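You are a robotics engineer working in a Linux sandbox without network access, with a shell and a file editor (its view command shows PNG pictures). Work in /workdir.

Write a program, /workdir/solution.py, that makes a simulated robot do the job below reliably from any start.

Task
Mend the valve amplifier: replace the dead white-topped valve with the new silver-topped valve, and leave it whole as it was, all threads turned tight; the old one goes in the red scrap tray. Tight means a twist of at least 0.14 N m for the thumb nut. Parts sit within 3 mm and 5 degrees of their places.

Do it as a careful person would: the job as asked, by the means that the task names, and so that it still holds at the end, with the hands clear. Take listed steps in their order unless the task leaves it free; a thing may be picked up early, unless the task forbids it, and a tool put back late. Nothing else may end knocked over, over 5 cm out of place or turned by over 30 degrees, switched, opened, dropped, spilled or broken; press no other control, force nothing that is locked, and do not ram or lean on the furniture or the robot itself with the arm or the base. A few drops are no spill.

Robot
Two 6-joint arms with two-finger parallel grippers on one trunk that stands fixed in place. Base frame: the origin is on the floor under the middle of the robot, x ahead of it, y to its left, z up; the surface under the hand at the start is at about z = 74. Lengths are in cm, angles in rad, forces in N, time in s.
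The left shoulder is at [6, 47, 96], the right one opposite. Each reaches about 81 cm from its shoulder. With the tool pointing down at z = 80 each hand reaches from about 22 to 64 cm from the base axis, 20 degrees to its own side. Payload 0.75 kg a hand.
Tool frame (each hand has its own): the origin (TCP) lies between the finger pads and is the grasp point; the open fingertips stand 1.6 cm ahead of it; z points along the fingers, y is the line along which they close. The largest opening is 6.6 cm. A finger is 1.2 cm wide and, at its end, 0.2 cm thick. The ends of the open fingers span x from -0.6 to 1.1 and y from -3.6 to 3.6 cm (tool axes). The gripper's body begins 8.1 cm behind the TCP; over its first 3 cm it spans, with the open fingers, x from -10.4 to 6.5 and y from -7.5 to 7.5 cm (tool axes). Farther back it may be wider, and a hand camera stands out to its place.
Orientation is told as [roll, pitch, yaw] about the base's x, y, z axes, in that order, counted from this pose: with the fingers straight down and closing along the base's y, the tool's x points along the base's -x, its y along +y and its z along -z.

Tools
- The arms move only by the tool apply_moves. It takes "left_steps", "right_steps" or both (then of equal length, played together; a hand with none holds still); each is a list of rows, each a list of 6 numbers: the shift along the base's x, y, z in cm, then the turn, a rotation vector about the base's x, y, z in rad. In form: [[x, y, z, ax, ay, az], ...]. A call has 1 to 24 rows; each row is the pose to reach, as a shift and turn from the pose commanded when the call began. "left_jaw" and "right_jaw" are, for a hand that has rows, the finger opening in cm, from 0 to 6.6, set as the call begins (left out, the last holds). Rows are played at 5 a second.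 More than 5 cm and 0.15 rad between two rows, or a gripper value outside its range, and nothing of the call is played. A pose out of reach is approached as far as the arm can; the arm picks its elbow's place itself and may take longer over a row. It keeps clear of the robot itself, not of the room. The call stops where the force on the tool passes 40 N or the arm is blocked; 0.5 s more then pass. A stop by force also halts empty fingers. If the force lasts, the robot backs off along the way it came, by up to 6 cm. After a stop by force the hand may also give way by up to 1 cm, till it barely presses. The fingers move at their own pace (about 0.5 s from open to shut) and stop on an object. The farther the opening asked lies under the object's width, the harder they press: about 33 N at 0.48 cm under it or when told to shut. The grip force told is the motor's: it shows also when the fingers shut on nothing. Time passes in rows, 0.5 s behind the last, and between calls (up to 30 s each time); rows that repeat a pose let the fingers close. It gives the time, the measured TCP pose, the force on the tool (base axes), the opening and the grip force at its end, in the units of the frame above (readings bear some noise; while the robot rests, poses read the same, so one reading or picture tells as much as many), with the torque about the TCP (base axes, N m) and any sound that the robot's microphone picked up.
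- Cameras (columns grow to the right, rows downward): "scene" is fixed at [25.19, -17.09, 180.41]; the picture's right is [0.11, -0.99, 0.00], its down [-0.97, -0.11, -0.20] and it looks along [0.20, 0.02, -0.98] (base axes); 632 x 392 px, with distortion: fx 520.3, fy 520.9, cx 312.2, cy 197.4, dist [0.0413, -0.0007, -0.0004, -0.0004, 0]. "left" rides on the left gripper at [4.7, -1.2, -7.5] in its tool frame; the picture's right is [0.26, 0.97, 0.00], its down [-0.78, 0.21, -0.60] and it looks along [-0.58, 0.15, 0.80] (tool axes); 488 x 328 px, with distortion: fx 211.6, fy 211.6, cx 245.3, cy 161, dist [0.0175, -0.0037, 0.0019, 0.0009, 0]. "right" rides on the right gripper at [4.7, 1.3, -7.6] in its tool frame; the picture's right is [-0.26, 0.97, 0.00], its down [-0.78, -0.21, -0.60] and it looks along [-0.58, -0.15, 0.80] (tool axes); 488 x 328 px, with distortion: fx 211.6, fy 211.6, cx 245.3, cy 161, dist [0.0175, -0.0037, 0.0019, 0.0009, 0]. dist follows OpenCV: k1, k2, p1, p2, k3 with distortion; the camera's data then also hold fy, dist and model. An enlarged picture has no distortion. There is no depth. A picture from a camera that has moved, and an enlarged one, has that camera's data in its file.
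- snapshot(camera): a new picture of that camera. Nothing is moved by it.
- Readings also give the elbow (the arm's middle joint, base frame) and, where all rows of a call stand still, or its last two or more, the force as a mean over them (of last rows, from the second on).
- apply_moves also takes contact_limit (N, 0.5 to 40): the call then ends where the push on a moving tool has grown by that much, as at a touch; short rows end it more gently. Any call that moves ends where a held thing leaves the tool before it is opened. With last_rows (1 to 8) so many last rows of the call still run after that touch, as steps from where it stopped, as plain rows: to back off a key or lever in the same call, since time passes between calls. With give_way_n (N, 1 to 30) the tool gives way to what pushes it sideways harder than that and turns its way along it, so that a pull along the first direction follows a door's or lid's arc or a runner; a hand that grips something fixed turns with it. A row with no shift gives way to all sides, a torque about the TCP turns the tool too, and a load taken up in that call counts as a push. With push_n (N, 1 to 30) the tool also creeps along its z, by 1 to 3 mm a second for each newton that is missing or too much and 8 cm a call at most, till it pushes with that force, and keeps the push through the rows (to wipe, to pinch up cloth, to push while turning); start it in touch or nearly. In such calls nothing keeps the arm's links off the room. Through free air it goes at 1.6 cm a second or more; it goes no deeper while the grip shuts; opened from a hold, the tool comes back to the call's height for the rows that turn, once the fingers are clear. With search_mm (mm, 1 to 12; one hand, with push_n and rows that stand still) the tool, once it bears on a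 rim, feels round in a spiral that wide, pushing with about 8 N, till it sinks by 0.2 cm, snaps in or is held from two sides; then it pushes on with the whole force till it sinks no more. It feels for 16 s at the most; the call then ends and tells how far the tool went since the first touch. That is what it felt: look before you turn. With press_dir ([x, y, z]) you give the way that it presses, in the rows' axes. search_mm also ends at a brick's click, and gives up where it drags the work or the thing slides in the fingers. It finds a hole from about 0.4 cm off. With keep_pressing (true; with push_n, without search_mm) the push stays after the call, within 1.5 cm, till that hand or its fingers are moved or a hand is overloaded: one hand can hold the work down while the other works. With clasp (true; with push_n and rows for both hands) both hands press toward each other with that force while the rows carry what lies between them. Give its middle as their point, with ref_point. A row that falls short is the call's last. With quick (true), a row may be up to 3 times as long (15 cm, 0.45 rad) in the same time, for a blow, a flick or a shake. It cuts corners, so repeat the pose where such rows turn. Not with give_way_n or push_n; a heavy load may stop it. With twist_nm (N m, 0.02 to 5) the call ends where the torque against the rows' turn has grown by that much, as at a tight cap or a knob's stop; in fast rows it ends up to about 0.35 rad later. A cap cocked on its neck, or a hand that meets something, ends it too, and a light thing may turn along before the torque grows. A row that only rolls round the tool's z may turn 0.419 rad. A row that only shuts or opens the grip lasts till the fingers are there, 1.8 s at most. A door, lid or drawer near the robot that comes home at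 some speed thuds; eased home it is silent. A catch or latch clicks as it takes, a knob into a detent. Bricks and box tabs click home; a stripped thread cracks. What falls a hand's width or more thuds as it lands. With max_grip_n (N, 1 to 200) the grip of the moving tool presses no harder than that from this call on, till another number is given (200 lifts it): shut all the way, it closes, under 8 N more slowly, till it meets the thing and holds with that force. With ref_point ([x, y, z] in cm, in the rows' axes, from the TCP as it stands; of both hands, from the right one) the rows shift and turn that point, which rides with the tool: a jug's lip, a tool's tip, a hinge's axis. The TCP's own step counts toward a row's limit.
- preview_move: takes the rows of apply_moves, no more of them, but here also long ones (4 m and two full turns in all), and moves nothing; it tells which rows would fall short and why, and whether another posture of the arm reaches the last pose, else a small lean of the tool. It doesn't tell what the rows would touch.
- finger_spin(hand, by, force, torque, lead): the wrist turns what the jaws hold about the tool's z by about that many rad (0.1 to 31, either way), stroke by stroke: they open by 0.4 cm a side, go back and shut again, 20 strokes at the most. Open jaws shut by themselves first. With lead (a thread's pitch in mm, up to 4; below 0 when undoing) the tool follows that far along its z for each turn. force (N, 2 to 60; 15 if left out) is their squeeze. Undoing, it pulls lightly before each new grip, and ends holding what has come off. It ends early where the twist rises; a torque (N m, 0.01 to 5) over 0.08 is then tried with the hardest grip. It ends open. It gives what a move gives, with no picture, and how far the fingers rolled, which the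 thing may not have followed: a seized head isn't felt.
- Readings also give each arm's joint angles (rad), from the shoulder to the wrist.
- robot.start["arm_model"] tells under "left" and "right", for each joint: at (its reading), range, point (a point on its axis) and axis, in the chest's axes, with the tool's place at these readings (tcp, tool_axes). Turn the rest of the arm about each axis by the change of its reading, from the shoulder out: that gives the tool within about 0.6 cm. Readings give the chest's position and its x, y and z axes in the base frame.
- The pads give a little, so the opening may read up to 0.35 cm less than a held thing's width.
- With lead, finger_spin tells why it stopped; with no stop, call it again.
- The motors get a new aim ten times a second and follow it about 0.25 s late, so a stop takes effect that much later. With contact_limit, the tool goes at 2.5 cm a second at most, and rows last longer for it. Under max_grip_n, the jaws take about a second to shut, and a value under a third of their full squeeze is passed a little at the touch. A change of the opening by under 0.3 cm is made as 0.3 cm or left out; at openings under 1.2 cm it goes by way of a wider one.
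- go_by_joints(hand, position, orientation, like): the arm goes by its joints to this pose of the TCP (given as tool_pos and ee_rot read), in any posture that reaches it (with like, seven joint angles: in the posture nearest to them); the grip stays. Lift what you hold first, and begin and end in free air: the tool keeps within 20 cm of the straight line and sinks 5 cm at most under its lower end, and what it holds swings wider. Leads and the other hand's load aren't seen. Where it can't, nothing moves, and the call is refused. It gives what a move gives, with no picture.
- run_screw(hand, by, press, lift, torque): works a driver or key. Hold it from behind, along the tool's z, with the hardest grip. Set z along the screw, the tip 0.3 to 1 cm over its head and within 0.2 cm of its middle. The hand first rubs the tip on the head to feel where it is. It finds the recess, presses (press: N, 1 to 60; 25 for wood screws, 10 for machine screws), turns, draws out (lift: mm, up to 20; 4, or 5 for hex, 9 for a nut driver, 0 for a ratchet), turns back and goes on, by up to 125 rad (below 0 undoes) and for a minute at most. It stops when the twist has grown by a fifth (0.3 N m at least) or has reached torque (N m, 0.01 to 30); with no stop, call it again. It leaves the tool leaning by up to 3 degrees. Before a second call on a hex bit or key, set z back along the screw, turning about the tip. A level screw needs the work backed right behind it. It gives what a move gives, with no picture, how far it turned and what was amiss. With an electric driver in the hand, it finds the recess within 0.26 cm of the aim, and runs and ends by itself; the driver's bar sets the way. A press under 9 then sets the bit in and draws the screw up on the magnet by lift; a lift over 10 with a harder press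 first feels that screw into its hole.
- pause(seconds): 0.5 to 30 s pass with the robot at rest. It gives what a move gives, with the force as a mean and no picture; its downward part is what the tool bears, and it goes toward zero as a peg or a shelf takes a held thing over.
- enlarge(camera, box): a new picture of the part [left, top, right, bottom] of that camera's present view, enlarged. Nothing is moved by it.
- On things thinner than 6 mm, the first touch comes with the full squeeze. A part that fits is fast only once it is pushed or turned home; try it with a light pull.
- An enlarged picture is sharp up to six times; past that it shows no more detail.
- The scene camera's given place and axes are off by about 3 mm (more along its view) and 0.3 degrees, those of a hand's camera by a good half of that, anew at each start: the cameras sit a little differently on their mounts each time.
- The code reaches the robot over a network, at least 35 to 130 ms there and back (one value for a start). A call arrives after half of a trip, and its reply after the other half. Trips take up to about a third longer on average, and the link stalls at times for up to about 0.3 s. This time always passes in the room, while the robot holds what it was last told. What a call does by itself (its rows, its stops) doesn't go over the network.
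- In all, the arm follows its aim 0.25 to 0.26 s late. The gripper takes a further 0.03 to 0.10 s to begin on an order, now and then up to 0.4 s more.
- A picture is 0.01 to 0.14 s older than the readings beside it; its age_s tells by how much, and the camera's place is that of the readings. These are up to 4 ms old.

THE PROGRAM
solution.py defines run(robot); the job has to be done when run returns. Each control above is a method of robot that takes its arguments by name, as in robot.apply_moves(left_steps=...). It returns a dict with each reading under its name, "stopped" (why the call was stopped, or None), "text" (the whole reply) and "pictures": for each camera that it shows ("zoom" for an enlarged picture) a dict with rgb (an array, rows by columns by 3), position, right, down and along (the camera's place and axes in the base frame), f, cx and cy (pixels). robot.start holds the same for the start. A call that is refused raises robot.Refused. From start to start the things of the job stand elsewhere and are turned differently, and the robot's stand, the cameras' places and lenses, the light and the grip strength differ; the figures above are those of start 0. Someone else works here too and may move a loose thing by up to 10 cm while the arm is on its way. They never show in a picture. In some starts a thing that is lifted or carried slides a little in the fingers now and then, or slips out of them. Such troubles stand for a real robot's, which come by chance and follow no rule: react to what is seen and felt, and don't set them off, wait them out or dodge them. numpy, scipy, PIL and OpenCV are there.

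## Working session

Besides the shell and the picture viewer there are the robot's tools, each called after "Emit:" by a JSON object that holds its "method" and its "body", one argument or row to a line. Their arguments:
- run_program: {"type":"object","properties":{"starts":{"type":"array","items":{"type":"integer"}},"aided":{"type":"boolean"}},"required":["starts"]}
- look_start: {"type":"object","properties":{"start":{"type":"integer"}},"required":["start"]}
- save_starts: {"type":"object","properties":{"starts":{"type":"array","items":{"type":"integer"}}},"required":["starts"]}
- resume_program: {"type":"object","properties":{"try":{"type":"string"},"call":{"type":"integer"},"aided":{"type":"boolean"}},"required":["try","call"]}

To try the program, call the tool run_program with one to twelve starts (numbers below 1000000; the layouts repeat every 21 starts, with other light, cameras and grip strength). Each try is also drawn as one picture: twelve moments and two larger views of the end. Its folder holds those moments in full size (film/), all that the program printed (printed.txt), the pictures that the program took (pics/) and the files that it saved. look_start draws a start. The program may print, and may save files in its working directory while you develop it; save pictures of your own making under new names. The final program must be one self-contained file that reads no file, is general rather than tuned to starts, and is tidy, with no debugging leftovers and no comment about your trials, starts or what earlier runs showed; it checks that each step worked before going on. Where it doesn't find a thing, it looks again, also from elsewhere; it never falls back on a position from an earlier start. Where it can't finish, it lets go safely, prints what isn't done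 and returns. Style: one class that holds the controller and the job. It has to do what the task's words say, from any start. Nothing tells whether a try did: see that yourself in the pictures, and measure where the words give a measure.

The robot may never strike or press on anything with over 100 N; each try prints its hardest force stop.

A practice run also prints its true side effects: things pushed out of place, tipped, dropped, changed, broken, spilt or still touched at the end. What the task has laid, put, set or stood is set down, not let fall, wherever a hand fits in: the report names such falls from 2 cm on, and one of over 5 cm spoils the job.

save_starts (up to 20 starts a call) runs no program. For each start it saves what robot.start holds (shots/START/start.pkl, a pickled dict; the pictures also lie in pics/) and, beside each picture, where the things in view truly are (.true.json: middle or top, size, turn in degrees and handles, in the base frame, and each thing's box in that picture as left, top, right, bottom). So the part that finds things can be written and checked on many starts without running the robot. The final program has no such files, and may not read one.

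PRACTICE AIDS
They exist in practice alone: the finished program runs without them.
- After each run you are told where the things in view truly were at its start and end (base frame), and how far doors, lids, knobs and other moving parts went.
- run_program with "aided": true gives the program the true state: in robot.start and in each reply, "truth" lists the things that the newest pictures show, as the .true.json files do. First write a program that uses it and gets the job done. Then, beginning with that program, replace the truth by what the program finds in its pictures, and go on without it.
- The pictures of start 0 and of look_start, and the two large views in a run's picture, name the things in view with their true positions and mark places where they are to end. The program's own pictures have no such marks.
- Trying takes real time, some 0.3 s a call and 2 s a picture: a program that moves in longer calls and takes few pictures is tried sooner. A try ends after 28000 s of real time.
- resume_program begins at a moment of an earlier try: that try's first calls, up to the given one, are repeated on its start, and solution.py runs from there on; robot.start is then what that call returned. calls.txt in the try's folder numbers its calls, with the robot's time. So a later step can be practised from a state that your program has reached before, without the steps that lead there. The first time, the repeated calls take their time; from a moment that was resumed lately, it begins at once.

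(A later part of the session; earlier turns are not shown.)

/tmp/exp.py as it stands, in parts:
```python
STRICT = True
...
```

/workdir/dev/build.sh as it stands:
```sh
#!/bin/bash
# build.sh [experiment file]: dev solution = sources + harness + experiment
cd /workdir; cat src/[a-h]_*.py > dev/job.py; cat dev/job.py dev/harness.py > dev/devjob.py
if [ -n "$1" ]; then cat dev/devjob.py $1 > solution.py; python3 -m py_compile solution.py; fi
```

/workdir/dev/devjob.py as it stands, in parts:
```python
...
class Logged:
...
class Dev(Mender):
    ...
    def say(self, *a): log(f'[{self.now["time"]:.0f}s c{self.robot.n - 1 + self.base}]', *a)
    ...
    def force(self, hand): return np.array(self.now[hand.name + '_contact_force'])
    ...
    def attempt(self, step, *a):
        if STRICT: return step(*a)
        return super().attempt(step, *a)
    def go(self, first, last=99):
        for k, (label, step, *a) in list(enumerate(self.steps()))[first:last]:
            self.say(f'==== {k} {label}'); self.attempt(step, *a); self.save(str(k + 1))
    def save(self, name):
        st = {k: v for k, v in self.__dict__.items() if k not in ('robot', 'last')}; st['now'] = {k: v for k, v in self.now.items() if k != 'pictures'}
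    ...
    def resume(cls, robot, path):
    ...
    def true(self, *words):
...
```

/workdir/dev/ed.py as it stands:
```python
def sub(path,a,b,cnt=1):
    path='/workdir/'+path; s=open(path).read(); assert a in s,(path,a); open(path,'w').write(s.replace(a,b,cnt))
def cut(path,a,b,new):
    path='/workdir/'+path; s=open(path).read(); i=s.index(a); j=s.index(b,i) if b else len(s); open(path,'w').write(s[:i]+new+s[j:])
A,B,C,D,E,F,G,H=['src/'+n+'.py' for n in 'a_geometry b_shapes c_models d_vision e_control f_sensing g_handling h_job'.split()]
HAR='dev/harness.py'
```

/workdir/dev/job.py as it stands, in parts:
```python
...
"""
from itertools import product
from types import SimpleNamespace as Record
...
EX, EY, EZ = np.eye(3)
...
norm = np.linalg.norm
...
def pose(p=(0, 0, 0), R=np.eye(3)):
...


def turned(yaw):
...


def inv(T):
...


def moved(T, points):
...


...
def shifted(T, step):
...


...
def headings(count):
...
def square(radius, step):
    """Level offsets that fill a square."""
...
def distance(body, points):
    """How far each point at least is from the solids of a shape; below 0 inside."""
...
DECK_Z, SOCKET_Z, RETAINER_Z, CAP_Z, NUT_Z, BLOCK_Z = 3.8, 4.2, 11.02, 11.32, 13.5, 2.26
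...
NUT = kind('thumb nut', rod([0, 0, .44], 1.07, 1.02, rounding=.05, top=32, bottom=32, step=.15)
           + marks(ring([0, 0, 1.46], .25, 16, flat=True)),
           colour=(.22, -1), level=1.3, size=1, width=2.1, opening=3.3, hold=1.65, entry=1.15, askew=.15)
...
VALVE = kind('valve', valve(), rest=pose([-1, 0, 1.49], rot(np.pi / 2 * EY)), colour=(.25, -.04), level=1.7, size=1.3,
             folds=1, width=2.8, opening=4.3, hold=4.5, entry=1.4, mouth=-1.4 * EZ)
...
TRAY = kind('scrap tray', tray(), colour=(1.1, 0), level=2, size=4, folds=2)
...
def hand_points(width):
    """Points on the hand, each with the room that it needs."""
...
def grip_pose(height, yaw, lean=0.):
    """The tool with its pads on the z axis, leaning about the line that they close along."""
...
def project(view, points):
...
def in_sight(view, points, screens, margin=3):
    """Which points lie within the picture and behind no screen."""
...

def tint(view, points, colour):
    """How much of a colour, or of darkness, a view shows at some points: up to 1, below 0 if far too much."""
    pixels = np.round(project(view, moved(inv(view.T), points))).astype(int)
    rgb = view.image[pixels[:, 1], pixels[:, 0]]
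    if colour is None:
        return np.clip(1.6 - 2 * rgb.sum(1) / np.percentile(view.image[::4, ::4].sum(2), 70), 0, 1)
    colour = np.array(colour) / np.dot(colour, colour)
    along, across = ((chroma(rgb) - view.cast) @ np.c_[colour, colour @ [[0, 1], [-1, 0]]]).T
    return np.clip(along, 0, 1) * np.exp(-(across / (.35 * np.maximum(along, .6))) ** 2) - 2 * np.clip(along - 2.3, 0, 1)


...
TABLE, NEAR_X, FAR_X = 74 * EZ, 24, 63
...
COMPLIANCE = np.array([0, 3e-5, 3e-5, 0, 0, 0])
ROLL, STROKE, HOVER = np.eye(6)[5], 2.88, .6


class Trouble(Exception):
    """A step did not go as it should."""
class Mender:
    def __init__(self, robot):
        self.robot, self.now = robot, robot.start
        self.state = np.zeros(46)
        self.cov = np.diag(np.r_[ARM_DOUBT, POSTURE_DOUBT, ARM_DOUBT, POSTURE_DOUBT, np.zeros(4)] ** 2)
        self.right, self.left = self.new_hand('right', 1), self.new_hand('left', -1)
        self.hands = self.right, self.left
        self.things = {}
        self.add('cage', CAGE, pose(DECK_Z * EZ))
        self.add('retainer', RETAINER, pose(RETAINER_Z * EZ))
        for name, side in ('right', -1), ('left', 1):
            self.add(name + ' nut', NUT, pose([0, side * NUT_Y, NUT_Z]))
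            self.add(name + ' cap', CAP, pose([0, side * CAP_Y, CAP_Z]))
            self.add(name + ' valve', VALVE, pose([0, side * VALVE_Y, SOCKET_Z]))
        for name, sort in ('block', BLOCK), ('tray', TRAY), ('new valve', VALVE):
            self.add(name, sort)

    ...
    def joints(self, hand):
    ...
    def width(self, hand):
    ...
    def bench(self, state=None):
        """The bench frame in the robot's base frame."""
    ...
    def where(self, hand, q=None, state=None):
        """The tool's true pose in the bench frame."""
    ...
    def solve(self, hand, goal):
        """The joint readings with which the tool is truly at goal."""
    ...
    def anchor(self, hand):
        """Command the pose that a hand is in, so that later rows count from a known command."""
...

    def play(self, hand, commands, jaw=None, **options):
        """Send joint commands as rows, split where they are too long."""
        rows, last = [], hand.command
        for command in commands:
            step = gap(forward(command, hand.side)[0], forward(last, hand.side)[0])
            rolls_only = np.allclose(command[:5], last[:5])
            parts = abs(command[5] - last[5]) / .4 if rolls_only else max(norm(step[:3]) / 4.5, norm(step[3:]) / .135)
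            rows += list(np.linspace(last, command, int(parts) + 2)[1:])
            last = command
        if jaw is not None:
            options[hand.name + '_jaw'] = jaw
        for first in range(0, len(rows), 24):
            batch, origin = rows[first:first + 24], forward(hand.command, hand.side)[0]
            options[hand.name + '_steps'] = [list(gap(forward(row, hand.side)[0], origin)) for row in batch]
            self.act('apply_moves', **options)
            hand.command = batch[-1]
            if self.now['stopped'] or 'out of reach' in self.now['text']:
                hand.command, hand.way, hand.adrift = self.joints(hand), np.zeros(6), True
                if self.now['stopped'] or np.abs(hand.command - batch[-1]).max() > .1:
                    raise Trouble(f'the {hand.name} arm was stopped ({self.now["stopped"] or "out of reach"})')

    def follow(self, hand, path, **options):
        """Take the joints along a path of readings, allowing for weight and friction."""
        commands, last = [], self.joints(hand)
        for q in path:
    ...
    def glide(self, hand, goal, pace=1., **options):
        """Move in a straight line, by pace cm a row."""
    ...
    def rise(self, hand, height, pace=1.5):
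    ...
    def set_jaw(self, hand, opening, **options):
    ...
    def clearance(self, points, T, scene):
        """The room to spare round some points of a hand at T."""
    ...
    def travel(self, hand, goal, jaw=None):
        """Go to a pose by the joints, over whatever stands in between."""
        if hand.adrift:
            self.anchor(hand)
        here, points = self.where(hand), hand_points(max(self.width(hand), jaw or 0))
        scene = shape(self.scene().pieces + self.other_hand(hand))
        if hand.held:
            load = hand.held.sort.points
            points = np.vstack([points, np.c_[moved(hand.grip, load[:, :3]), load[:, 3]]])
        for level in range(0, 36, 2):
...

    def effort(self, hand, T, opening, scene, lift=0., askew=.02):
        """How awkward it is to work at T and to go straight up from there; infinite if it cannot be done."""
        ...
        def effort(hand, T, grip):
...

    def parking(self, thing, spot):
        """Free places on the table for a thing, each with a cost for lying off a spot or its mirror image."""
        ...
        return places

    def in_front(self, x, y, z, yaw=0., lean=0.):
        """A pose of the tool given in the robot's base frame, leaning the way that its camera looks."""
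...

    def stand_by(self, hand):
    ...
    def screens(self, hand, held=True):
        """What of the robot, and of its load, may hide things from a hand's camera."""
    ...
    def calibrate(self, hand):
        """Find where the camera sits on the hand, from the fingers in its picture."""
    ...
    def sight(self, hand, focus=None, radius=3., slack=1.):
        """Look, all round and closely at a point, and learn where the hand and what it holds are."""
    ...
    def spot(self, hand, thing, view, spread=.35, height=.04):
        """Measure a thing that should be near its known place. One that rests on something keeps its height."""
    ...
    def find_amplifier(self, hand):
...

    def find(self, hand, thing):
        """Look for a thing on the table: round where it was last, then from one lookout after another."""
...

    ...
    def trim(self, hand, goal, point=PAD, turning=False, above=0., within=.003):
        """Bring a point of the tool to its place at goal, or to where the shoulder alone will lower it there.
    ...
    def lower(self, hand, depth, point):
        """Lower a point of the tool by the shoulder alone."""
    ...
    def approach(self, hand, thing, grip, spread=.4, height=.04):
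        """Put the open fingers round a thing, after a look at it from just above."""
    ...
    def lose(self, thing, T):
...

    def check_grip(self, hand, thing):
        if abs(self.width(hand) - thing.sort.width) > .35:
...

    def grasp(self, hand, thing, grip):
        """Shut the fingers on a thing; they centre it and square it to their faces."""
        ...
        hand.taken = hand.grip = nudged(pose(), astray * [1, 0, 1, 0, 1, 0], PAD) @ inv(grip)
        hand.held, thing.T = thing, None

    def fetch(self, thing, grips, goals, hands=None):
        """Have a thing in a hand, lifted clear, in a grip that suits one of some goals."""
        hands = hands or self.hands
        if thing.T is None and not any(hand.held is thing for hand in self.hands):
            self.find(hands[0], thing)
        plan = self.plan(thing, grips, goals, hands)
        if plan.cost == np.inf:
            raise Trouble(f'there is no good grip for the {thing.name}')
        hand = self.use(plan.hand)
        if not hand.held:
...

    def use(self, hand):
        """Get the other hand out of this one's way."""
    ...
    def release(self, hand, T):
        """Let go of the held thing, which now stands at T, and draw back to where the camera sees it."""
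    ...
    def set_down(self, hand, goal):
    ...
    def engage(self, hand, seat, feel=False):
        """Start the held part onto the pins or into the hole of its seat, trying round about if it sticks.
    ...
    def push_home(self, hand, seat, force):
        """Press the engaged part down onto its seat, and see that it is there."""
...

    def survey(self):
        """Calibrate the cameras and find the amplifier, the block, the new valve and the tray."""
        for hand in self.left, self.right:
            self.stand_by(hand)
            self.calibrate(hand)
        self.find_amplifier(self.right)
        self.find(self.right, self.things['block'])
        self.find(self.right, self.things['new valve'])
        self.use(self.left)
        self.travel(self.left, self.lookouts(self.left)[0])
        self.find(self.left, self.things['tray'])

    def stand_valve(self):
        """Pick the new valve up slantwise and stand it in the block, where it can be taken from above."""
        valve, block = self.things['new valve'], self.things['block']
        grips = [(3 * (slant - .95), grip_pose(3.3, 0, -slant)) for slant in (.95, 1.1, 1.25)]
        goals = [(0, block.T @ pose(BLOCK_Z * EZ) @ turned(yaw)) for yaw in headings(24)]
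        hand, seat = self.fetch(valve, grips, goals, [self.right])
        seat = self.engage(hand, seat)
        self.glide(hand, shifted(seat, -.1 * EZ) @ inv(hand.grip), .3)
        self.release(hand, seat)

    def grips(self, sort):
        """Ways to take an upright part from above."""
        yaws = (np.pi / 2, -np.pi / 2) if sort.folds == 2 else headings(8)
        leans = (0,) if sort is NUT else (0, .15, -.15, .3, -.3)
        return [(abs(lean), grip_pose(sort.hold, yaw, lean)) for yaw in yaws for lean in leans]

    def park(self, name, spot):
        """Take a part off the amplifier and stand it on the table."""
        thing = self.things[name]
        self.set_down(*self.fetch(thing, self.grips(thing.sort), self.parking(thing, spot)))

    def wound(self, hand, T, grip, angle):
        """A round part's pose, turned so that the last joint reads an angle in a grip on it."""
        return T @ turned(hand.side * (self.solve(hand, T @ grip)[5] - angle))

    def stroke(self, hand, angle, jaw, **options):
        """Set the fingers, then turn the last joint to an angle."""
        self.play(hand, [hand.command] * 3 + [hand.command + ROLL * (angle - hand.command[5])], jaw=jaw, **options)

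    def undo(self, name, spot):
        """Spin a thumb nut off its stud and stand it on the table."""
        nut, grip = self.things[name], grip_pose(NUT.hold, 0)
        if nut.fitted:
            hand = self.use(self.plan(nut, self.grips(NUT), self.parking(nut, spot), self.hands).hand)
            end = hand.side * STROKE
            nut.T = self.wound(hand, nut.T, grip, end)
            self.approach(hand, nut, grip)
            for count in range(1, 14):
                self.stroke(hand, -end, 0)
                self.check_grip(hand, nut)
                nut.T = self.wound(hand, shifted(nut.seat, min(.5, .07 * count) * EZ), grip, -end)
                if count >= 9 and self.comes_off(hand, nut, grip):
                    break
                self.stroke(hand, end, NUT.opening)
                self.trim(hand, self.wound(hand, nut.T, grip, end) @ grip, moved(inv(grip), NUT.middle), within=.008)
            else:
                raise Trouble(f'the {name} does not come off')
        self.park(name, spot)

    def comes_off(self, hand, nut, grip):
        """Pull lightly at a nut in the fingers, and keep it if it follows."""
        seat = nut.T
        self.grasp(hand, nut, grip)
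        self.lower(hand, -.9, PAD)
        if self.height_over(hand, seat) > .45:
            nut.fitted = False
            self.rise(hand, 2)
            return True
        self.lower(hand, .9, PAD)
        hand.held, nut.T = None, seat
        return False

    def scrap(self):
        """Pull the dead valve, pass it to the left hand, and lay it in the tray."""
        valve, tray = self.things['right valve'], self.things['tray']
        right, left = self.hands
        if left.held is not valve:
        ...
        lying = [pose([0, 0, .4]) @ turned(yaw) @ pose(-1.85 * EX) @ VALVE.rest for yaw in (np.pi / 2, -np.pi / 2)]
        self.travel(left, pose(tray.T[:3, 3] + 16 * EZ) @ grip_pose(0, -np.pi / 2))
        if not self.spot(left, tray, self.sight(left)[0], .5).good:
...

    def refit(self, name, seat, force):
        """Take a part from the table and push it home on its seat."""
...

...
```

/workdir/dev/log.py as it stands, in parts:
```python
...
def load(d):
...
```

View /tmp/m.png

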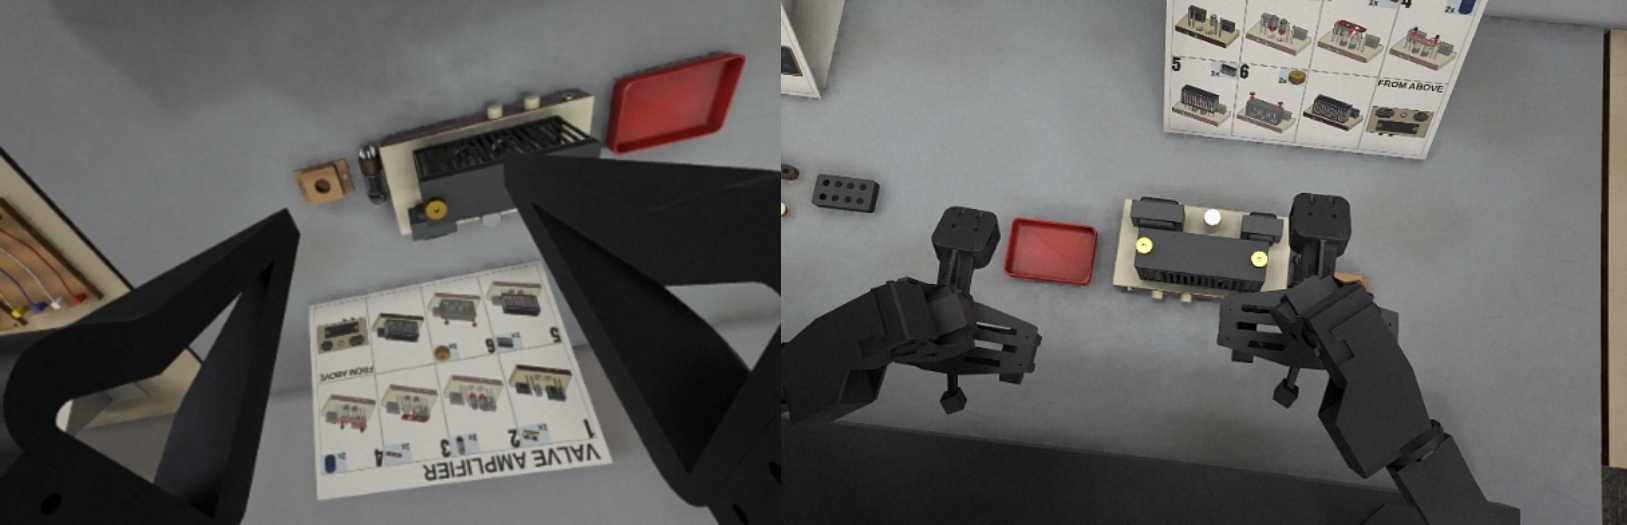

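```bash
cd /workdir; python3 - <<'E'
import sys; sys.path.insert(0,'dev')
from ed import *
# control: allow a wanted stop, never open a loaded hand while travelling
sub(E,'''    def play(self, hand, commands, jaw=None, **options):
        """Send joint commands as rows, split where they are too long."""''','''    def play(self, hand, commands, jaw=None, **options):
        """Send joint commands as rows, split where they are too long. Tells whether the twist ended them."""''')
sub(E,'''                hand.command, hand.way, hand.adrift = self.joints(hand), np.zeros(6), True
                if self.now['stopped'] or np.abs(hand.command - batch[-1]).max() > .1:
                    raise Trouble(f'the {hand.name} arm was stopped ({self.now["stopped"] or "out of reach"})')
''','''                hand.command, hand.way, hand.adrift = self.joints(hand), np.zeros(6), True
                if 'twist_nm' in options and 'torque' in (self.now['stopped'] or ''):
                    return True
                if self.now['stopped'] or np.abs(hand.command - batch[-1]).max() > .1:
                    raise Trouble(f'the {hand.name} arm was stopped ({self.now["stopped"] or "out of reach"})')
        return False
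''')
sub(E,'''        here, points = self.where(hand), hand_points(max(self.width(hand), jaw or 0))
''','''        jaw = None if hand.held else jaw
        here, points = self.where(hand), hand_points(max(self.width(hand), jaw or 0))
''')
cut(E,'    def parking(','    def in_front(','''    def parking(self, thing, spot, yaws=None):
        """Free places on the table for a thing, each with a cost for lying off a spot or its mirror image."""
        sort, scene, places = thing.sort, self.scene(without=thing), []
        yaws = headings(1 if sort.folds else 8) if yaws is None else yaws
        for step, side, yaw in product(sorted(square(8, 4), key=norm), (1, -1), yaws):
            T = pose(([*spot, 0] + step) * [1, side, 1]) @ turned(yaw) @ sort.rest
            points = moved(T, sort.points[:, :3])
            if distance(scene, points).min() > 3 and moved(self.bench(), points)[:, 0].min() > NEAR_X:
                places.append((.3 * norm(step) + (side < 0), T))
        return places

''')
sub(E,'''        self.things = {}
''','''        self.things, self.dead = {}, None
''')
# handling
sub(G,'''        hand.held, thing.T = thing, None
''','''        hand.held, hand.grip[1, 3], thing.T = thing, 0, None
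''')
sub(G,'''    def fetch(self, thing, grips, goals, hands=None):
        """Have a thing in a hand, lifted clear, in a grip that suits one of some goals."""
        hands = hands or self.hands
        if thing.T is None and not any(hand.held is thing for hand in self.hands):
            self.find(hands[0], thing)
        plan = self.plan(thing, grips, goals, hands)
        if plan.cost == np.inf:
            raise Trouble(f'there is no good grip for the {thing.name}')
        hand''','''    def choose(self, thing, grips, goals, hands=None):
        plan = self.plan(thing, grips, goals, hands or self.hands)
        if plan.cost == np.inf:
            raise Trouble(f'there is no good grip for the {thing.name}')
        return plan

    def fetch(self, thing, grips, goals, hands=None):
        """Have a thing in a hand, lifted clear, in a grip that suits one of some goals."""
        self.recall(thing)
        plan = self.choose(thing, grips, goals, hands)
        hand''')
sub(G,'''    def check_grip(''','''    def confirm(self, hand, thing):
        """See that a thing on the table has not been moved."""
        if not self.spot(hand, thing, self.sight(hand)[0], .5).good:
            self.lose(thing, thing.T)

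    def check_grip(''')
sub(F,'''    def find(self, hand, thing):''','''    def recall(self, thing):
        """Look for a thing if it is missing, with the hand on the side where it was."""
        if thing.T is None and not any(hand.held is thing for hand in self.hands):
            leftward = thing.sort is TRAY if thing.last is None else moved(self.bench(), thing.last)[1] > 5
            self.find(self.use(self.left if leftward else self.right), thing)

    def find(self, hand, thing):''')
cut(H,'    def survey(','    def grips(','''    def survey(self):
        """Calibrate the cameras and find the amplifier, the block, the new valve and the tray."""
        for hand in self.left, self.right:
            self.stand_by(hand)
            self.calibrate(hand)
        self.find_amplifier(self.right)
        for name in 'block', 'new valve', 'tray':
            self.recall(self.things[name])

    def stand_valve(self):
        """Pick the new valve up slantwise and stand it in the block, where it can be taken from above."""
        valve, block = self.things['new valve'], self.things['block']
        self.recall(block)
        self.recall(valve)
        grips = [(3 * (slant - .95), grip_pose(3.3, 0, -slant)) for slant in (.95, 1.1, 1.25)]
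        goals = [(0, block.T @ pose(BLOCK_Z * EZ) @ turned(yaw)) for yaw in headings(24)]
        if self.plan(valve, grips, goals, [self.right]).cost > 3:
            self.lay_ready(valve, grips[0][1])
        hand, seat = self.fetch(valve, grips, goals, [self.right])
        in_block = inv(block.T) @ seat
        self.travel(hand, shifted(seat, 4 * EZ) @ inv(hand.grip))
        self.confirm(hand, block)
        seat = self.engage(hand, block.T @ in_block)
        self.glide(hand, shifted(seat, -.1 * EZ) @ inv(hand.grip), .3)
        self.release(hand, seat)

    def lay_ready(self, valve, slanted):
        """Lay a valve where the slanted grip is easy. Next to a wall, one finger goes in aslant and eases it off."""
        grips = [(abs(lean) + 4 * abs(roll), grip_pose(3.3, flip + roll, np.cos(flip) * (lean - np.pi / 2))
                  @ pose([0, -2.9 * roll, -1.4 * abs(roll)]))
                 for flip in (0, np.pi) for lean in (0, .25, -.25) for roll in (0, .35, -.35)]
        scene = self.scene(without=valve)
        goals = [(cost + 2 * self.effort(self.right, T @ slanted, VALVE.opening, scene), T)
                 for cost, T in self.parking(valve, (-10, -28), headings(8))[:200]]
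        self.set_down(*self.fetch(valve, grips, goals))

''')
cut(H,'    def stroke(','    def comes_off(','''    def stroke(self, hand, angle, jaw, **options):
        """Set the fingers, then turn the last joint to an angle."""
        rows = [hand.command] * 3 + [hand.command + ROLL * (angle - hand.command[5])]
        return self.play(hand, rows, jaw=jaw, **options)

    def regrip(self, hand, nut, angle):
        """Open the fingers, turn them back to an angle and centre them on a nut again."""
        self.stroke(hand, angle, NUT.opening)
        nut.T = self.wound(hand, nut.T, NUT_GRIP, angle)
        self.trim(hand, nut.T @ NUT_GRIP, moved(inv(NUT_GRIP), NUT.middle), within=.008)

    def reach_nut(self, nut, way):
        """Put a hand round a nut on its stud, wound up for a stroke: way is 1 to tighten and -1 to undo."""
        hand = self.use(self.choose(nut, self.grips(NUT), [(0, nut.T)]).hand)
        nut.T = self.wound(hand, nut.T, NUT_GRIP, -way * hand.side * STROKE)
        self.approach(hand, nut, NUT_GRIP)
        return hand

    def undo(self, name, spot):
        """Spin a thumb nut off its stud and stand it on the table."""
        nut = self.things[name]
        if nut.fitted:
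            hand = self.reach_nut(nut, -1)
            end = -hand.side * STROKE
            for count in range(1, 14):
                self.stroke(hand, end, 0)
                self.check_grip(hand, nut)
                nut.T = self.wound(hand, shifted(nut.seat, min(THREAD, LEAD * count) * EZ), NUT_GRIP, end)
                if count >= 9 and self.comes_off(hand, nut):
                    break
                self.regrip(hand, nut, -end)
            else:
                raise Trouble(f'the {name} does not come off')
        self.park(name, spot)

''')
sub(H,'def comes_off(self, hand, nut, grip):','def comes_off(self, hand, nut):')
sub(H,'self.grasp(hand, nut, grip)\n        self.lower(hand, -.9','self.grasp(hand, nut, NUT_GRIP)\n        self.lower(hand, -.9')
cut(H,'    def scrap(','        right, left = self.hands','''    def do_up(self, name):
        """Start a thumb nut on its stud and spin it down tight."""
        nut = self.things[name]
        if nut.fitted:
            hand = self.reach_nut(nut, 1)
        else:
            hand, _ = self.fetch(nut, self.grips(NUT), [(0, nut.seat @ turned(yaw)) for yaw in headings(8)])
            self.engage(hand, self.wound(hand, nut.seat, inv(hand.grip), -hand.side * STROKE))
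            hand.held, nut.fitted, nut.T = None, True, shifted(nut.seat, THREAD * EZ)
        end = hand.side * STROKE
        for count in range(1, 12):
            seated = self.stroke(hand, end, 0, twist_nm=.1)
            self.check_grip(hand, nut)
            nut.T = shifted(nut.seat, max(0, THREAD - LEAD * count) * EZ)
            if seated:
                self.set_jaw(hand, NUT.opening)
                self.anchor(hand)
                self.regrip(hand, nut, 0)
                if self.tighten(hand, nut):
                    self.set_jaw(hand, NUT.opening)
                    return self.rise(hand, 4)
            self.regrip(hand, nut, -end)
        raise Trouble(f'the {name} does not get tight')

    def tighten(self, hand, nut):
        """Turn a nut on in small steps till its twist, as read with the wrist's friction, is well over the least."""
        twists = [0]
        self.stroke(hand, hand.command[5], 0)
        while len(twists) < 13 and np.mean(twists[-2:]) < TIGHT + .1 and abs(self.width(hand) - NUT.width) < .15:
            self.roll(hand, hand.command[5] + .07 * hand.side)
            twists.append(-np.dot(self.now[hand.name + '_torque'], (self.bench() @ self.where(hand))[:3, 2]))
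        return np.mean(sorted(twists)[-2:]) > TIGHT + .06

    def find_dead(self):
        """Tell the dead valve by its white top; a silver top mirrors the room and is mostly dark."""
        hand, valves = self.use(self.right), [self.things[side + ' valve'] for side in ('right', 'left')]
        for yaw in np.pi / 2, -np.pi / 2, 0:
            self.travel(hand, grip_pose(18, yaw, -.2), jaw=6.6)
            view = self.sight(hand)[0]
            tops = [moved(valve.T, square(.5, .1) + 7 * EZ) for valve in valves]
            if in_sight(view, np.vstack(tops), self.screens(hand)).all():
                light = [np.percentile(colours(view, top).sum(1), 30) for top in tops]
                if max(light) > 1.5 * min(light):
                    self.dead = valves[int(np.argmax(light))]
                    self.things['new valve'].seat = self.dead.seat
                    return
        raise Trouble('the dead valve cannot be told from the good one')

    def scrap(self):
        """Pull the dead valve, pass it to the left hand, and lay it in the tray."""
        valve, tray = self.dead, self.things['tray']
''')
cut(H,'        self.travel(left, pose(tray.T','    def refit(','''        self.recall(tray)
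        self.travel(left, pose(tray.T[:3, 3] + 16 * EZ) @ grip_pose(0, -np.pi / 2))
        self.confirm(left, tray)
        self.set_down(*self.fetch(valve, [], [(0, tray.T @ T) for T in lying], [left]))

''')
cut(H,'    def refit(',None,'''    def refit(self, name, force):
        """Take a part from the table and push it home on its seat."""
        thing = self.things[name]
        goals = [(0, thing.seat @ turned(yaw)) for yaw in headings(2 if thing.sort.folds == 2 else 8)]
        hand, seat = self.fetch(thing, self.grips(thing.sort), goals)
        seat = self.engage(hand, seat, feel=thing.sort is VALVE)
        self.push_home(hand, seat, force)
        thing.fitted = True
        self.release(hand, seat)

    def steps(self):
        return [('find the things', self.survey),
                ('stand the new valve up', self.stand_valve),
                ('undo the right nut', self.undo, 'right nut', (-12, -21)),
                ('undo the left nut', self.undo, 'left nut', (-12, -16)),
                ('lift the cage off', self.park, 'cage', (-17, 2)),
                ('pull the right cap', self.park, 'right cap', (-17, -18)),
                ('pull the left cap', self.park, 'left cap', (-17, -23)),
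                ('lift the retainer off', self.park, 'retainer', (-12, -33)),
                ('find the dead valve', self.find_dead),
                ('put the dead valve in the tray', self.scrap),
                ('plug the new valve in', self.refit, 'new valve', 20),
                ('put the retainer back', self.refit, 'retainer', 4),
                ('push the left cap on', self.refit, 'left cap', 20),
                ('push the right cap on', self.refit, 'right cap', 20),
                ('put the cage back', self.refit, 'cage', 4),
                ('tighten the right nut', self.do_up, 'right nut'),
                ('tighten the left nut', self.do_up, 'left nut')]

    def recover(self):
        """After a trouble, note what has left the fingers, and get the hands off the work."""
        for hand in self.hands:
            if hand.held and abs(self.width(hand) - hand.held.sort.width) > .5:
                hand.held.last, hand.held.fitted, hand.held = self.where(hand)[:3, 3], False, None
            with suppress(Trouble, self.robot.Refused):
                if not hand.held and self.width(hand) < 6:
                    self.set_jaw(hand, min(6.6, self.width(hand) + 1.2))
                if hand.adrift:
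                    self.anchor(hand)
                if self.where(hand)[2, 3] < 18:
                    self.rise(hand, 3)

    def attempt(self, step, *arguments):
        """Do a step, and after a trouble take it up again from where things then are."""
        for _ in range(5):
            try:
                step(*arguments)
                return True
            except (Trouble, self.robot.Refused) as trouble:
                print(f'Trouble: {trouble}.')
                self.recover()
        return False

    def withdraw(self, hand):
        """Lay down what a hand still holds, and take the hand clear."""
        if hand.held:
            self.park(hand.held.name, (-14, -24))
        self.stand_by(hand)

    def mend(self):
        steps = self.steps()
        while steps and self.attempt(*steps[0][1:]):
            steps.pop(0)
        for hand in self.hands:
            self.attempt(self.withdraw, hand)
        print('Not done: ' + ', '.join(step[0] for step in steps) + '.' if steps else 'The amplifier is mended.')


def run(robot):
    Mender(robot).mend()
''')
sub(A,'from itertools','from contextlib import suppress\nfrom itertools')
sub(E,'''ROLL, STROKE, HOVER = np.eye(6)[5], 2.88, .6
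''','''ROLL, HOVER, NUT_GRIP = np.eye(6)[5], .6, grip_pose(NUT.hold, 0)
STROKE, LEAD, THREAD, TIGHT = 2.88, .073, .5, .14
''')
sub(D,'''def tint(view, points, colour):
    """How much of a colour, or of darkness, a view shows at some points: up to 1, below 0 if far too much."""
    pixels = np.round(project(view, moved(inv(view.T), points))).astype(int)
    rgb = view.image[pixels[:, 1], pixels[:, 0]]
''','''def colours(view, points):
    pixels = np.round(project(view, moved(inv(view.T), points))).astype(int)
    return view.image[pixels[:, 1], pixels[:, 0]]


def tint(view, points, colour):
    """How much of a colour, or of darkness, a view shows at some points: up to 1, below 0 if far too much."""
    rgb = colours(view, points)
''')
sub(HAR,'''        if STRICT: return step(*a)
''','''        if STRICT: step(*a); return True
''')
sub(HAR,'''self.attempt(step, *a); self.save(str(k + 1))
''','''
            if not self.attempt(step, *a): self.say('GAVE UP'); break
            self.save(str(k + 1))
        if last == 99:
            for hand in self.hands: self.attempt(self.withdraw, hand)
            self.say('END')
    def tighten(self, hand, nut):
        n = self.robot.n; self.twists = []; r = super().tighten(hand, nut); self.say('tighten', r, np.array(self.twists), self.width(hand), self.now[hand.name + '_gripper_force']); return r
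    def roll(self, hand, *a, **k):
        super().roll(hand, *a, **k); self.twists.append(self.now[hand.name + '_torque'][2])
    twists = []
    def stroke(self, hand, angle, jaw, **k):
        r = super().stroke(hand, angle, jaw, **k)
        if jaw == 0: self.say('stroke', r, f'{self.joints(hand)[5]:.2f}', self.width(hand), self.now[hand.name + '_torque'][2], self.force(hand))
        return r
''')
E
cat > dev/mock.py <<'E'
import sys, pickle, json; sys.path.insert(0, '/workdir/dev')
from job import *
np.set_printoptions(precision=2, suppress=True, linewidth=200)
class R: Refused = KeyError
def mock(start):
    r = R(); r.start = pickle.load(open(f'/workdir/shots/{start}/start.pkl', 'rb')); m = Mender(r)
    t = json.load(open(f'/workdir/shots/{start}/pics/000_scene.true.json')); t = t if isinstance(t, list) else t['things']
    y0 = {0:-15,11:-15,13:-15,17:-15,18:-15,15:-15,19:-15,1:-10,7:-10,8:-10,9:-10}.get(start, -5)
    m.state[42:44] = 50.7 if start in (15, 19) else 45.65, y0
    m.things['block'].T = pose([-.25, -22, 0]); m.things['tray'].T = pose([.3, 23.2, 0])
    return m
VALVES = {0:(46,-29.9,0),1:(33.6,-22.6,-119),2:(35,-31.5,102),3:(37.1,-30.9,-127),4:(54.2,-25.2,33),5:(58.5,-30.5,99),6:(61.4,-30.6,145),7:(54.4,-34.1,-67),8:(57.9,-35.2,28),9:(51.1,-30.2,-52),10:(53.1,-35.3,24),11:(57.2,-36.2,98),12:(32.3,1.4,-62),13:(53.4,-35.6,-55),14:(57.2,-26,-81),15:(56.6,-41.4,-109),16:(37.1,-33.7,-41),17:(54.9,-38.3,155),18:(30.9,-18.3,175),19:(35.5,-33.9,104)}
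def lying(m, x, y, yaw):
    T = turned(np.radians(yaw)) @ VALVE.rest
    return shifted(T, (moved(inv(m.bench()), [x, y, 74]) - moved(T, 2.85 * EZ)) * [1, 1, 0])
E
dev/build.sh; cat > /tmp/t.py <<'E'
import sys; sys.path.insert(0,'/workdir/dev')
from mock import *
import time
for s,(x,y,yaw) in VALVES.items():
    m=mock(s); v=m.things['new valve']; b=m.things['block']; v.T=lying(m,x,y,yaw)
    grips = [(3 * (slant - .95), grip_pose(3.3, 0, -slant)) for slant in (.95, 1.1, 1.25)]
    goals = [(0, b.T @ pose(BLOCK_Z * EZ) @ turned(yaw)) for yaw in headings(24)]
    p=m.plan(v,grips,goals,[m.right]); out=f'{s} direct {p.cost:.2f}'
    if p.cost>3:
        t=time.time()
        def fetch(thing,grips,goals): 
            q=m.plan(thing,grips,goals,m.hands); m.q=q; return (0,0)
        m.fetch=fetch; m.set_down=lambda *a:0; m.lay_ready(v,grips[0][1]); q=m.q
        out+=f' lay {q.cost:.2f} {time.time()-t:.1f}s'
        if q.cost<np.inf:
            out+=f' {q.hand.name} toolz {(v.T@q.grip)[:3,2]} -> {q.goal[:3,3]} {q.goal[:3,2]}'; v.T=q.goal
            out+=f' then {m.plan(v,grips,goals,[m.right]).cost:.2f}'
    print(out)
E
python3 /tmp/t.py
```

```text
0 direct inf lay inf 0.7s
1 direct 0.28
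2 direct 0.29
3 direct 0.27
4 direct inf lay 0.79 0.8s right toolz [ 0.21  0.13 -0.97] -> [ -9.29 -27.29   1.49] [-0.71 -0.71  0.  ] then 0.25
5 direct inf lay 1.41 0.8s right toolz [ 0.  0. -1.] -> [ -9.29 -27.29   1.49] [-0.71 -0.71  0.  ] then 0.25
6 direct 1.21
7 direct 0.98
8 direct inf lay 0.85 0.7s right toolz [ 0.22  0.12 -0.97] -> [ -9.   -28.     1.49] [-1.  0.  0.] then 0.25
9 direct 1.10
10 direct 2.96
11 direct inf lay 0.95 0.8s right toolz [ 0.  0. -1.] -> [ -9.   -28.     1.49] [-1.  0.  0.] then 0.25
12 direct inf lay 0.34 0.7s right toolz [-0. -0. -1.] -> [ -9.29 -27.29   1.49] [-0.71 -0.71  0.  ] then 0.25
13 direct 1.31
14 direct 1.31
15 direct 0.44
16 direct 0.29
17 direct 0.92
18 direct 0.32
19 direct 0.29
```

```bash
cd /workdir; cat > /tmp/t.py <<'E'
import sys; sys.path.insert(0,'/workdir/dev')
from mock import *
m=mock(0); v=m.things['new valve']; v.T=lying(m,46,-29.9,0); print(v.T[:3,3]); scene=m.scene(without=v)
for flip in (0,np.pi):
 for lean in (0,.25,-.25):
  for roll in (.35,-.35,.45,-.45):
   for sh,up in ((1,.5),(1.2,.6)):
    g=grip_pose(3.3, flip + roll, np.cos(flip) * (lean - np.pi / 2)) @ pose([0, -sh*np.sign(roll), -up])
    T=v.T@g; P=hand_points(4.3); S=moved(T,P[:,:3])
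    tips=moved(T,[[0,2.15,1.68],[0,-2.15,1.68]])
    if T[1,2]>0: print(f'{flip:.1f} {lean} {roll} {sh} {up} z',T[:3,2],'tips',tips[:,1:].ravel(),f'clear {(distance(scene,S)-P[:,3]).min():.2f} table {(S[:,2]-P[:,3]).min():.2f}', f'{m.effort(m.right,T,4.3,scene):.2f}', m.solve(m.right,T))
E
python3 /tmp/t.py
```

```text
[ -2.5  -14.9    1.49]
0.0 0 0.35 1 0.5 z [-0.    0.34 -0.94] tips [-13.62   1.34 -17.66  -0.13] clear -0.30 table -0.23 inf [ 0.22  0.59  1.83  0.54  0.71 -0.19]
0.0 0 0.35 1.2 0.6 z [-0.    0.34 -0.94] tips [-13.84   1.36 -17.88  -0.11] clear -0.52 table -0.20 inf [ 0.21  0.59  1.83  0.54  0.71 -0.2 ]
0.0 0 0.45 1 0.5 z [-0.    0.43 -0.9 ] tips [-13.61   1.47 -17.48  -0.4 ] clear -0.80 table -0.52 inf [ 0.17  0.61  1.85  0.7   0.73 -0.36]
0.0 0 0.45 1.2 0.6 z [-0.    0.43 -0.9 ] tips [-13.84   1.47 -17.71  -0.4 ] clear -0.80 table -0.52 inf [ 0.17  0.61  1.85  0.69  0.73 -0.37]
0.0 0.25 0.35 1 0.5 z [-0.25  0.33 -0.91] tips [-13.63   1.36 -17.67  -0.12] clear -0.41 table -0.25 inf [ 0.2   0.73  1.58  0.44  1.07 -0.11]
0.0 0.25 0.35 1.2 0.6 z [-0.25  0.33 -0.91] tips [-13.85   1.38 -17.89  -0.1 ] clear -0.52 table -0.23 inf [ 0.19  0.73  1.58  0.44  1.07 -0.11]
0.0 0.25 0.45 1 0.5 z [-0.25  0.42 -0.87] tips [-13.62   1.48 -17.49  -0.39] clear -0.83 table -0.54 inf [ 0.16  0.74  1.6   0.54  1.08 -0.23]
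0.0 0.25 0.45 1.2 0.6 z [-0.25  0.42 -0.87] tips [-13.84   1.48 -17.71  -0.39] clear -0.83 table -0.54 inf [ 0.15  0.74  1.6   0.54  1.08 -0.23]
0.0 -0.25 0.35 1 0.5 z [ 0.25  0.33 -0.91] tips [-13.63   1.36 -17.67  -0.12] clear -0.75 table -0.41 inf [ 0.25  0.51  2.05  0.84  0.36 -0.46]
0.0 -0.25 0.35 1.2 0.6 z [ 0.25  0.33 -0.91] tips [-13.85   1.38 -17.89  -0.1 ] clear -0.73 table -0.39 inf [ 0.25  0.51  2.05  0.84  0.36 -0.47]
0.0 -0.25 0.45 1 0.5 z [ 0.25  0.42 -0.87] tips [-13.62   1.48 -17.49  -0.39] clear -0.92 table -0.69 inf [ 0.2   0.53  2.06  1.11  0.42 -0.74]
0.0 -0.25 0.45 1.2 0.6 z [ 0.25  0.42 -0.87] tips [-13.84   1.48 -17.71  -0.39] clear -0.98 table -0.69 inf [ 0.2   0.53  2.06  1.11  0.42 -0.75]
3.1 0 0.35 1 0.5 z [-0.    0.34 -0.94] tips [-15.78   0.55 -11.74   2.03] clear -1.51 table 0.46 inf [0.26 0.59 1.81 0.53 0.72 3.01]
3.1 0 0.35 1.2 0.6 z [-0.    0.34 -0.94] tips [-15.63   0.71 -11.59   2.19] clear -1.52 table 0.62 inf [0.26 0.58 1.81 0.52 0.72 3.01]
3.1 0 0.45 1 0.5 z [-0.    0.43 -0.9 ] tips [-15.68   0.47 -11.81   2.34] clear -1.34 table 0.35 inf [0.21 0.59 1.83 0.68 0.74 2.84]
3.1 0 0.45 1.2 0.6 z [-0.    0.43 -0.9 ] tips [-15.55   0.64 -11.67   2.51] clear -1.29 table 0.53 inf [0.22 0.59 1.83 0.68 0.74 2.84]
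3.1 0.25 0.35 1 0.5 z [-0.25  0.33 -0.91] tips [-15.79   0.57 -11.75   2.04] clear -1.58 table 0.28 inf [0.24 0.72 1.56 0.45 1.08 3.08]
3.1 0.25 0.35 1.2 0.6 z [-0.25  0.33 -0.91] tips [-15.63   0.73 -11.59   2.2 ] clear -1.70 table 0.44 inf [0.24 0.72 1.56 0.45 1.08 3.08]
3.1 0.25 0.45 1 0.5 z [-0.25  0.42 -0.87] tips [-15.69   0.48 -11.82   2.35] clear -1.52 table 0.18 inf [0.2  0.73 1.58 0.55 1.08 2.96]
3.1 0.25 0.45 1.2 0.6 z [-0.25  0.42 -0.87] tips [-15.55   0.66 -11.68   2.53] clear -1.41 table 0.35 inf [0.2  0.72 1.58 0.55 1.09 2.96]
3.1 -0.25 0.35 1 0.5 z [ 0.25  0.33 -0.91] tips [-15.79   0.57 -11.75   2.04] clear -1.52 table 0.44 inf [0.3  0.5  2.03 0.77 0.36 2.8 ]
3.1 -0.25 0.35 1.2 0.6 z [ 0.25  0.33 -0.91] tips [-15.63   0.73 -11.59   2.2 ] clear -1.54 table 0.60 inf [0.31 0.5  2.03 0.76 0.36 2.81]
3.1 -0.25 0.45 1 0.5 z [ 0.25  0.42 -0.87] tips [-15.69   0.48 -11.82   2.35] clear -1.36 table 0.33 inf [0.25 0.51 2.05 1.06 0.41 2.5 ]
3.1 -0.25 0.45 1.2 0.6 z [ 0.25  0.42 -0.87] tips [-15.55   0.66 -11.68   2.53] clear -1.31 table 0.50 inf [0.26 0.5  2.05 1.05 0.41 2.51]
```

```bash
cd /workdir; python3 - <<'E'
import sys; sys.path.insert(0,'dev')
from ed import *
sub(G,'hand.held, hand.grip[1, 3], thing.T = thing, 0, None','hand.held, thing.T = thing, None')
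cut(H,'    def lay_ready(','    def grips(','''    def lay_ready(self, valve, slanted):
        """Lay a valve where the slanted grip is easy."""
        grips = [(abs(lean) + 3 * abs(roll), grip_pose(3.3, flip + roll, np.cos(flip) * (lean - np.pi / 2)))
                 for flip in (0, np.pi) for lean in (0, .25, -.25) for roll in (0, .3, -.3)]
        scene = self.scene(without=valve)
        goals = [(cost + 2 * self.effort(self.right, T @ slanted, VALVE.opening, scene), T)
                 for cost, T in self.parking(valve, (-10, -28), headings(8))[:200]]
        if valve.T is not None and self.plan(valve, grips, goals, self.hands).cost == np.inf:
            self.shove(valve, grips, scene)
        self.set_down(*self.fetch(valve, grips, goals))

    def shove(self, valve, grips, scene):
        """Push a valve that lies too near a wall for any grip along its length, toward the robot."""
        hand, way = self.use(self.right), -np.sign(valve.T[0, 2])
        paths = [[shifted(valve.T @ pose((way * along - .4) * EZ) @ grip, .3 * EZ) for along in (-6.3, -1, 4.5)]
                 for _, grip in grips]
        costs = [sum(self.effort(hand, T, 1.2, scene) for T in path) for path in paths]
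        if min(costs) == np.inf:
            raise Trouble(f'the {valve.name} cannot be reached')
        start, _, end = paths[np.argmin(costs)]
        self.travel(hand, shifted(start, 5 * EZ), jaw=1.2)
        self.sight(hand)
        self.glide(hand, start)
        self.glide(hand, end, .6)
        self.rise(hand, 5)
        valve.T, valve.last = None, end[:3, 3]

''')
E
dev/build.sh;  cat > /tmp/t.py <<'E'
import sys; sys.path.insert(0,'/workdir/dev')
from mock import *
for yaw in (0,180):
    m=mock(0); valve=v=m.things['new valve']; v.T=lying(m,46,-29.9,yaw); scene=m.scene(without=v); hand=m.right
    grips = [(abs(lean) + 3 * abs(roll), grip_pose(3.3, flip + roll, np.cos(flip) * (lean - np.pi / 2)))
                 for flip in (0, np.pi) for lean in (0, .25, -.25) for roll in (0, .3, -.3)]
    way=-np.sign(valve.T[0, 2])
    paths = [[shifted(valve.T @ pose((way * along - .4) * EZ) @ grip, .3 * EZ) for along in (-6.3, -1, 4.5)] for _, grip in grips]
    for p in paths:
        if p[0][1,2]>0: print(p[0][:3,2],p[0][:3,3],p[2][:3,3],np.array([m.effort(hand,T,1.2,scene) for T in p]),np.array([m.clearance(hand_points(1.2),T,scene) for T in p]))
    for d in (6,7,8,9):
        T0=v.T; v.T=shifted(T0,-d*EX); print(d, m.plan(v,grips,[(0,pose([-10,-28,0])@turned(np.pi)@VALVE.rest)],m.hands).cost); v.T=T0
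E
python3 /tmp/t.py
```

```text
[-0.    0.3  -0.96] [  6.7  -15.08   2.36] [ -4.1  -15.08   2.36] [0.89 0.7  0.71] [0.11 0.11 0.11]
[-0.25  0.29 -0.93] [  6.85 -15.07   2.35] [ -3.95 -15.07   2.35] [inf inf inf] [-0.02 -0.02 -0.19]
[ 0.25  0.29 -0.93] [  6.55 -15.07   2.35] [ -4.25 -15.07   2.35] [inf inf inf] [-0.19 -0.19  0.25]
[-0.    0.3  -0.96] [  6.7  -15.08   2.36] [ -4.1  -15.08   2.36] [inf inf inf] [0.11 0.11 0.11]
[-0.25  0.29 -0.93] [  6.85 -15.07   2.35] [ -3.95 -15.07   2.35] [inf inf inf] [-0.05 -0.05 -0.19]
[ 0.25  0.29 -0.93] [  6.55 -15.07   2.35] [ -4.25 -15.07   2.35] [inf inf inf] [-0.19 -0.19  0.25]
6 inf
7 0.768916403633072
8 0.6723423905202192
9 0.45886624440763546
[ 0.    0.3  -0.96] [  6.6  -15.08   2.36] [ -4.2  -15.08   2.36] [inf inf inf] [0.11 0.11 0.11]
[ 0.25  0.29 -0.93] [  6.45 -15.07   2.35] [ -4.35 -15.07   2.35] [inf inf inf] [-0.19 -0.19  0.25]
[-0.25  0.   -0.97] [  6.75 -14.9    2.37] [ -4.05 -14.9    2.37] [inf inf inf] [-0.63 -2.8  -2.8 ]
[-0.25  0.29 -0.93] [  6.75 -15.07   2.35] [ -4.05 -15.07   2.35] [inf inf inf] [-0.05 -0.05 -0.19]
[ 0.  0. -1.] [  6.6  -14.9    2.39] [ -4.2  -14.9    2.39] [inf inf inf] [-0.89 -2.8  -2.8 ]
[ 0.    0.3  -0.96] [  6.6  -15.08   2.36] [ -4.2  -15.08   2.36] [0.86 0.7  0.71] [0.11 0.11 0.11]
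[ 0.25  0.   -0.97] [  6.45 -14.9    2.37] [ -4.35 -14.9    2.37] [inf inf inf] [-2.8  -2.8  -0.55]
[ 0.25  0.29 -0.93] [  6.45 -15.07   2.35] [ -4.35 -15.07   2.35] [inf inf inf] [-0.19 -0.19  0.25]
[-0.25  0.   -0.97] [  6.75 -14.9    2.37] [ -4.05 -14.9    2.37] [inf inf inf] [-0.59 -2.8  -2.8 ]
[-0.25  0.29 -0.93] [  6.75 -15.07   2.35] [ -4.05 -15.07   2.35] [inf inf inf] [-0.02 -0.02 -0.19]
6 2.4929958651926736
7 0.8527564465305175
8 0.24405098052453886
9 0.2454105528546132
```

```bash
cd /workdir; cat > /tmp/t.py <<'E'
import sys; sys.path.insert(0,'/workdir/dev')
from mock import *
m=mock(0); valve=v=m.things['new valve']; v.T=lying(m,46,-29.9,0); scene=m.scene(without=v); hand=m.right; way=-1
for roll in (.25,.3,.35,.4,.45,.5):
  for op in (1.2,.8):
    grip=grip_pose(3.3,roll,-np.pi/2); out=[]
    for along in (-6.3,-3,-1,4.5):
        T=shifted(valve.T @ pose((way * along - .4) * EZ) @ grip, .3 * EZ); P=hand_points(op); S=moved(T,P[:,:3]); d=distance(scene,S)-P[:,3]
        out.append(f'{d.min():.2f} {S[d.argmin()]}')
    print(roll,op,*out, f'{(S[:,2]-P[:,3]).min():.2f}')
E
python3 /tmp/t.py
```

```text
0.25 1.2 -0.30 [ 3.7  -9.79 12.08] -0.41 [ 2.4  -9.79 12.08] -0.41 [ 2.4  -9.79 12.08] -0.41 [-1.1  -9.79 12.08] 0.53
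0.25 0.8 -0.30 [ 3.7  -9.79 12.08] -0.41 [ 2.4  -9.79 12.08] -0.41 [ 2.4  -9.79 12.08] -0.41 [-1.1  -9.79 12.08] 0.58
0.3 1.2 0.11 [  3.7  -10.31  12.32] 0.11 [  2.4  -10.31  12.32] 0.11 [  2.4  -10.31  12.32] 0.11 [ -1.1  -10.31  12.32] 0.50
0.3 0.8 0.11 [  3.7  -10.31  12.32] 0.11 [  2.4  -10.31  12.32] 0.11 [  2.4  -10.31  12.32] 0.11 [ -1.1  -10.31  12.32] 0.56
0.35 1.2 0.35 [  7.71 -13.58   3.67] 0.35 [  4.41 -13.58   3.67] 0.35 [  2.41 -13.58   3.67] 0.35 [ -3.09 -13.58   3.67] 0.48
0.35 0.8 0.42 [  7.99 -13.73   4.46] 0.42 [  4.69 -13.73   4.46] 0.42 [  2.69 -13.73   4.46] 0.42 [ -2.81 -13.73   4.46] 0.55
0.4 1.2 0.45 [  7.71 -13.68   3.73] 0.45 [  4.41 -13.68   3.73] 0.45 [  2.41 -13.68   3.73] 0.45 [ -3.09 -13.68   3.73] 0.46
0.4 0.8 0.55 [  7.99 -13.86   4.52] 0.55 [  4.69 -13.86   4.52] 0.55 [  2.69 -13.86   4.52] 0.55 [ -2.81 -13.86   4.52] 0.53
0.45 1.2 0.54 [  7.99 -13.82   4.66] 0.54 [  4.69 -13.82   4.66] 0.54 [  2.69 -13.82   4.66] 0.54 [ -2.81 -13.82   4.66] 0.44
0.45 0.8 0.69 [  7.99 -14.     4.57] 0.69 [  4.69 -14.     4.57] 0.69 [  2.69 -14.     4.57] 0.69 [ -2.81 -14.     4.57] 0.53
0.5 1.2 0.62 [  6.86 -13.62   1.26] 0.62 [  3.56 -13.62   1.26] 0.62 [  1.56 -13.62   1.26] 0.62 [ -3.94 -13.62   1.26] 0.43
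0.5 0.8 0.79 [  6.86 -13.79   1.16] 0.79 [  3.56 -13.79   1.16] 0.79 [  1.56 -13.79   1.16] 0.79 [ -3.94 -13.79   1.16] 0.52
```

```bash
cd /workdir; python3 - <<'E'
import sys; sys.path.insert(0,'dev')
from ed import *
sub(H,'for roll in (0, .3, -.3)]','for roll in (0, .25, -.25, .45, -.45)]')
E
cat > /tmp/exp.py <<'E'
STRICT = True
def run(robot):
    s = Dev.resume(Logged(robot), '/workdir/runs/024_start16/state_14.pkl'); s.go(15)
E
dev/build.sh /tmp/exp.py
```

```text
(no output)
```

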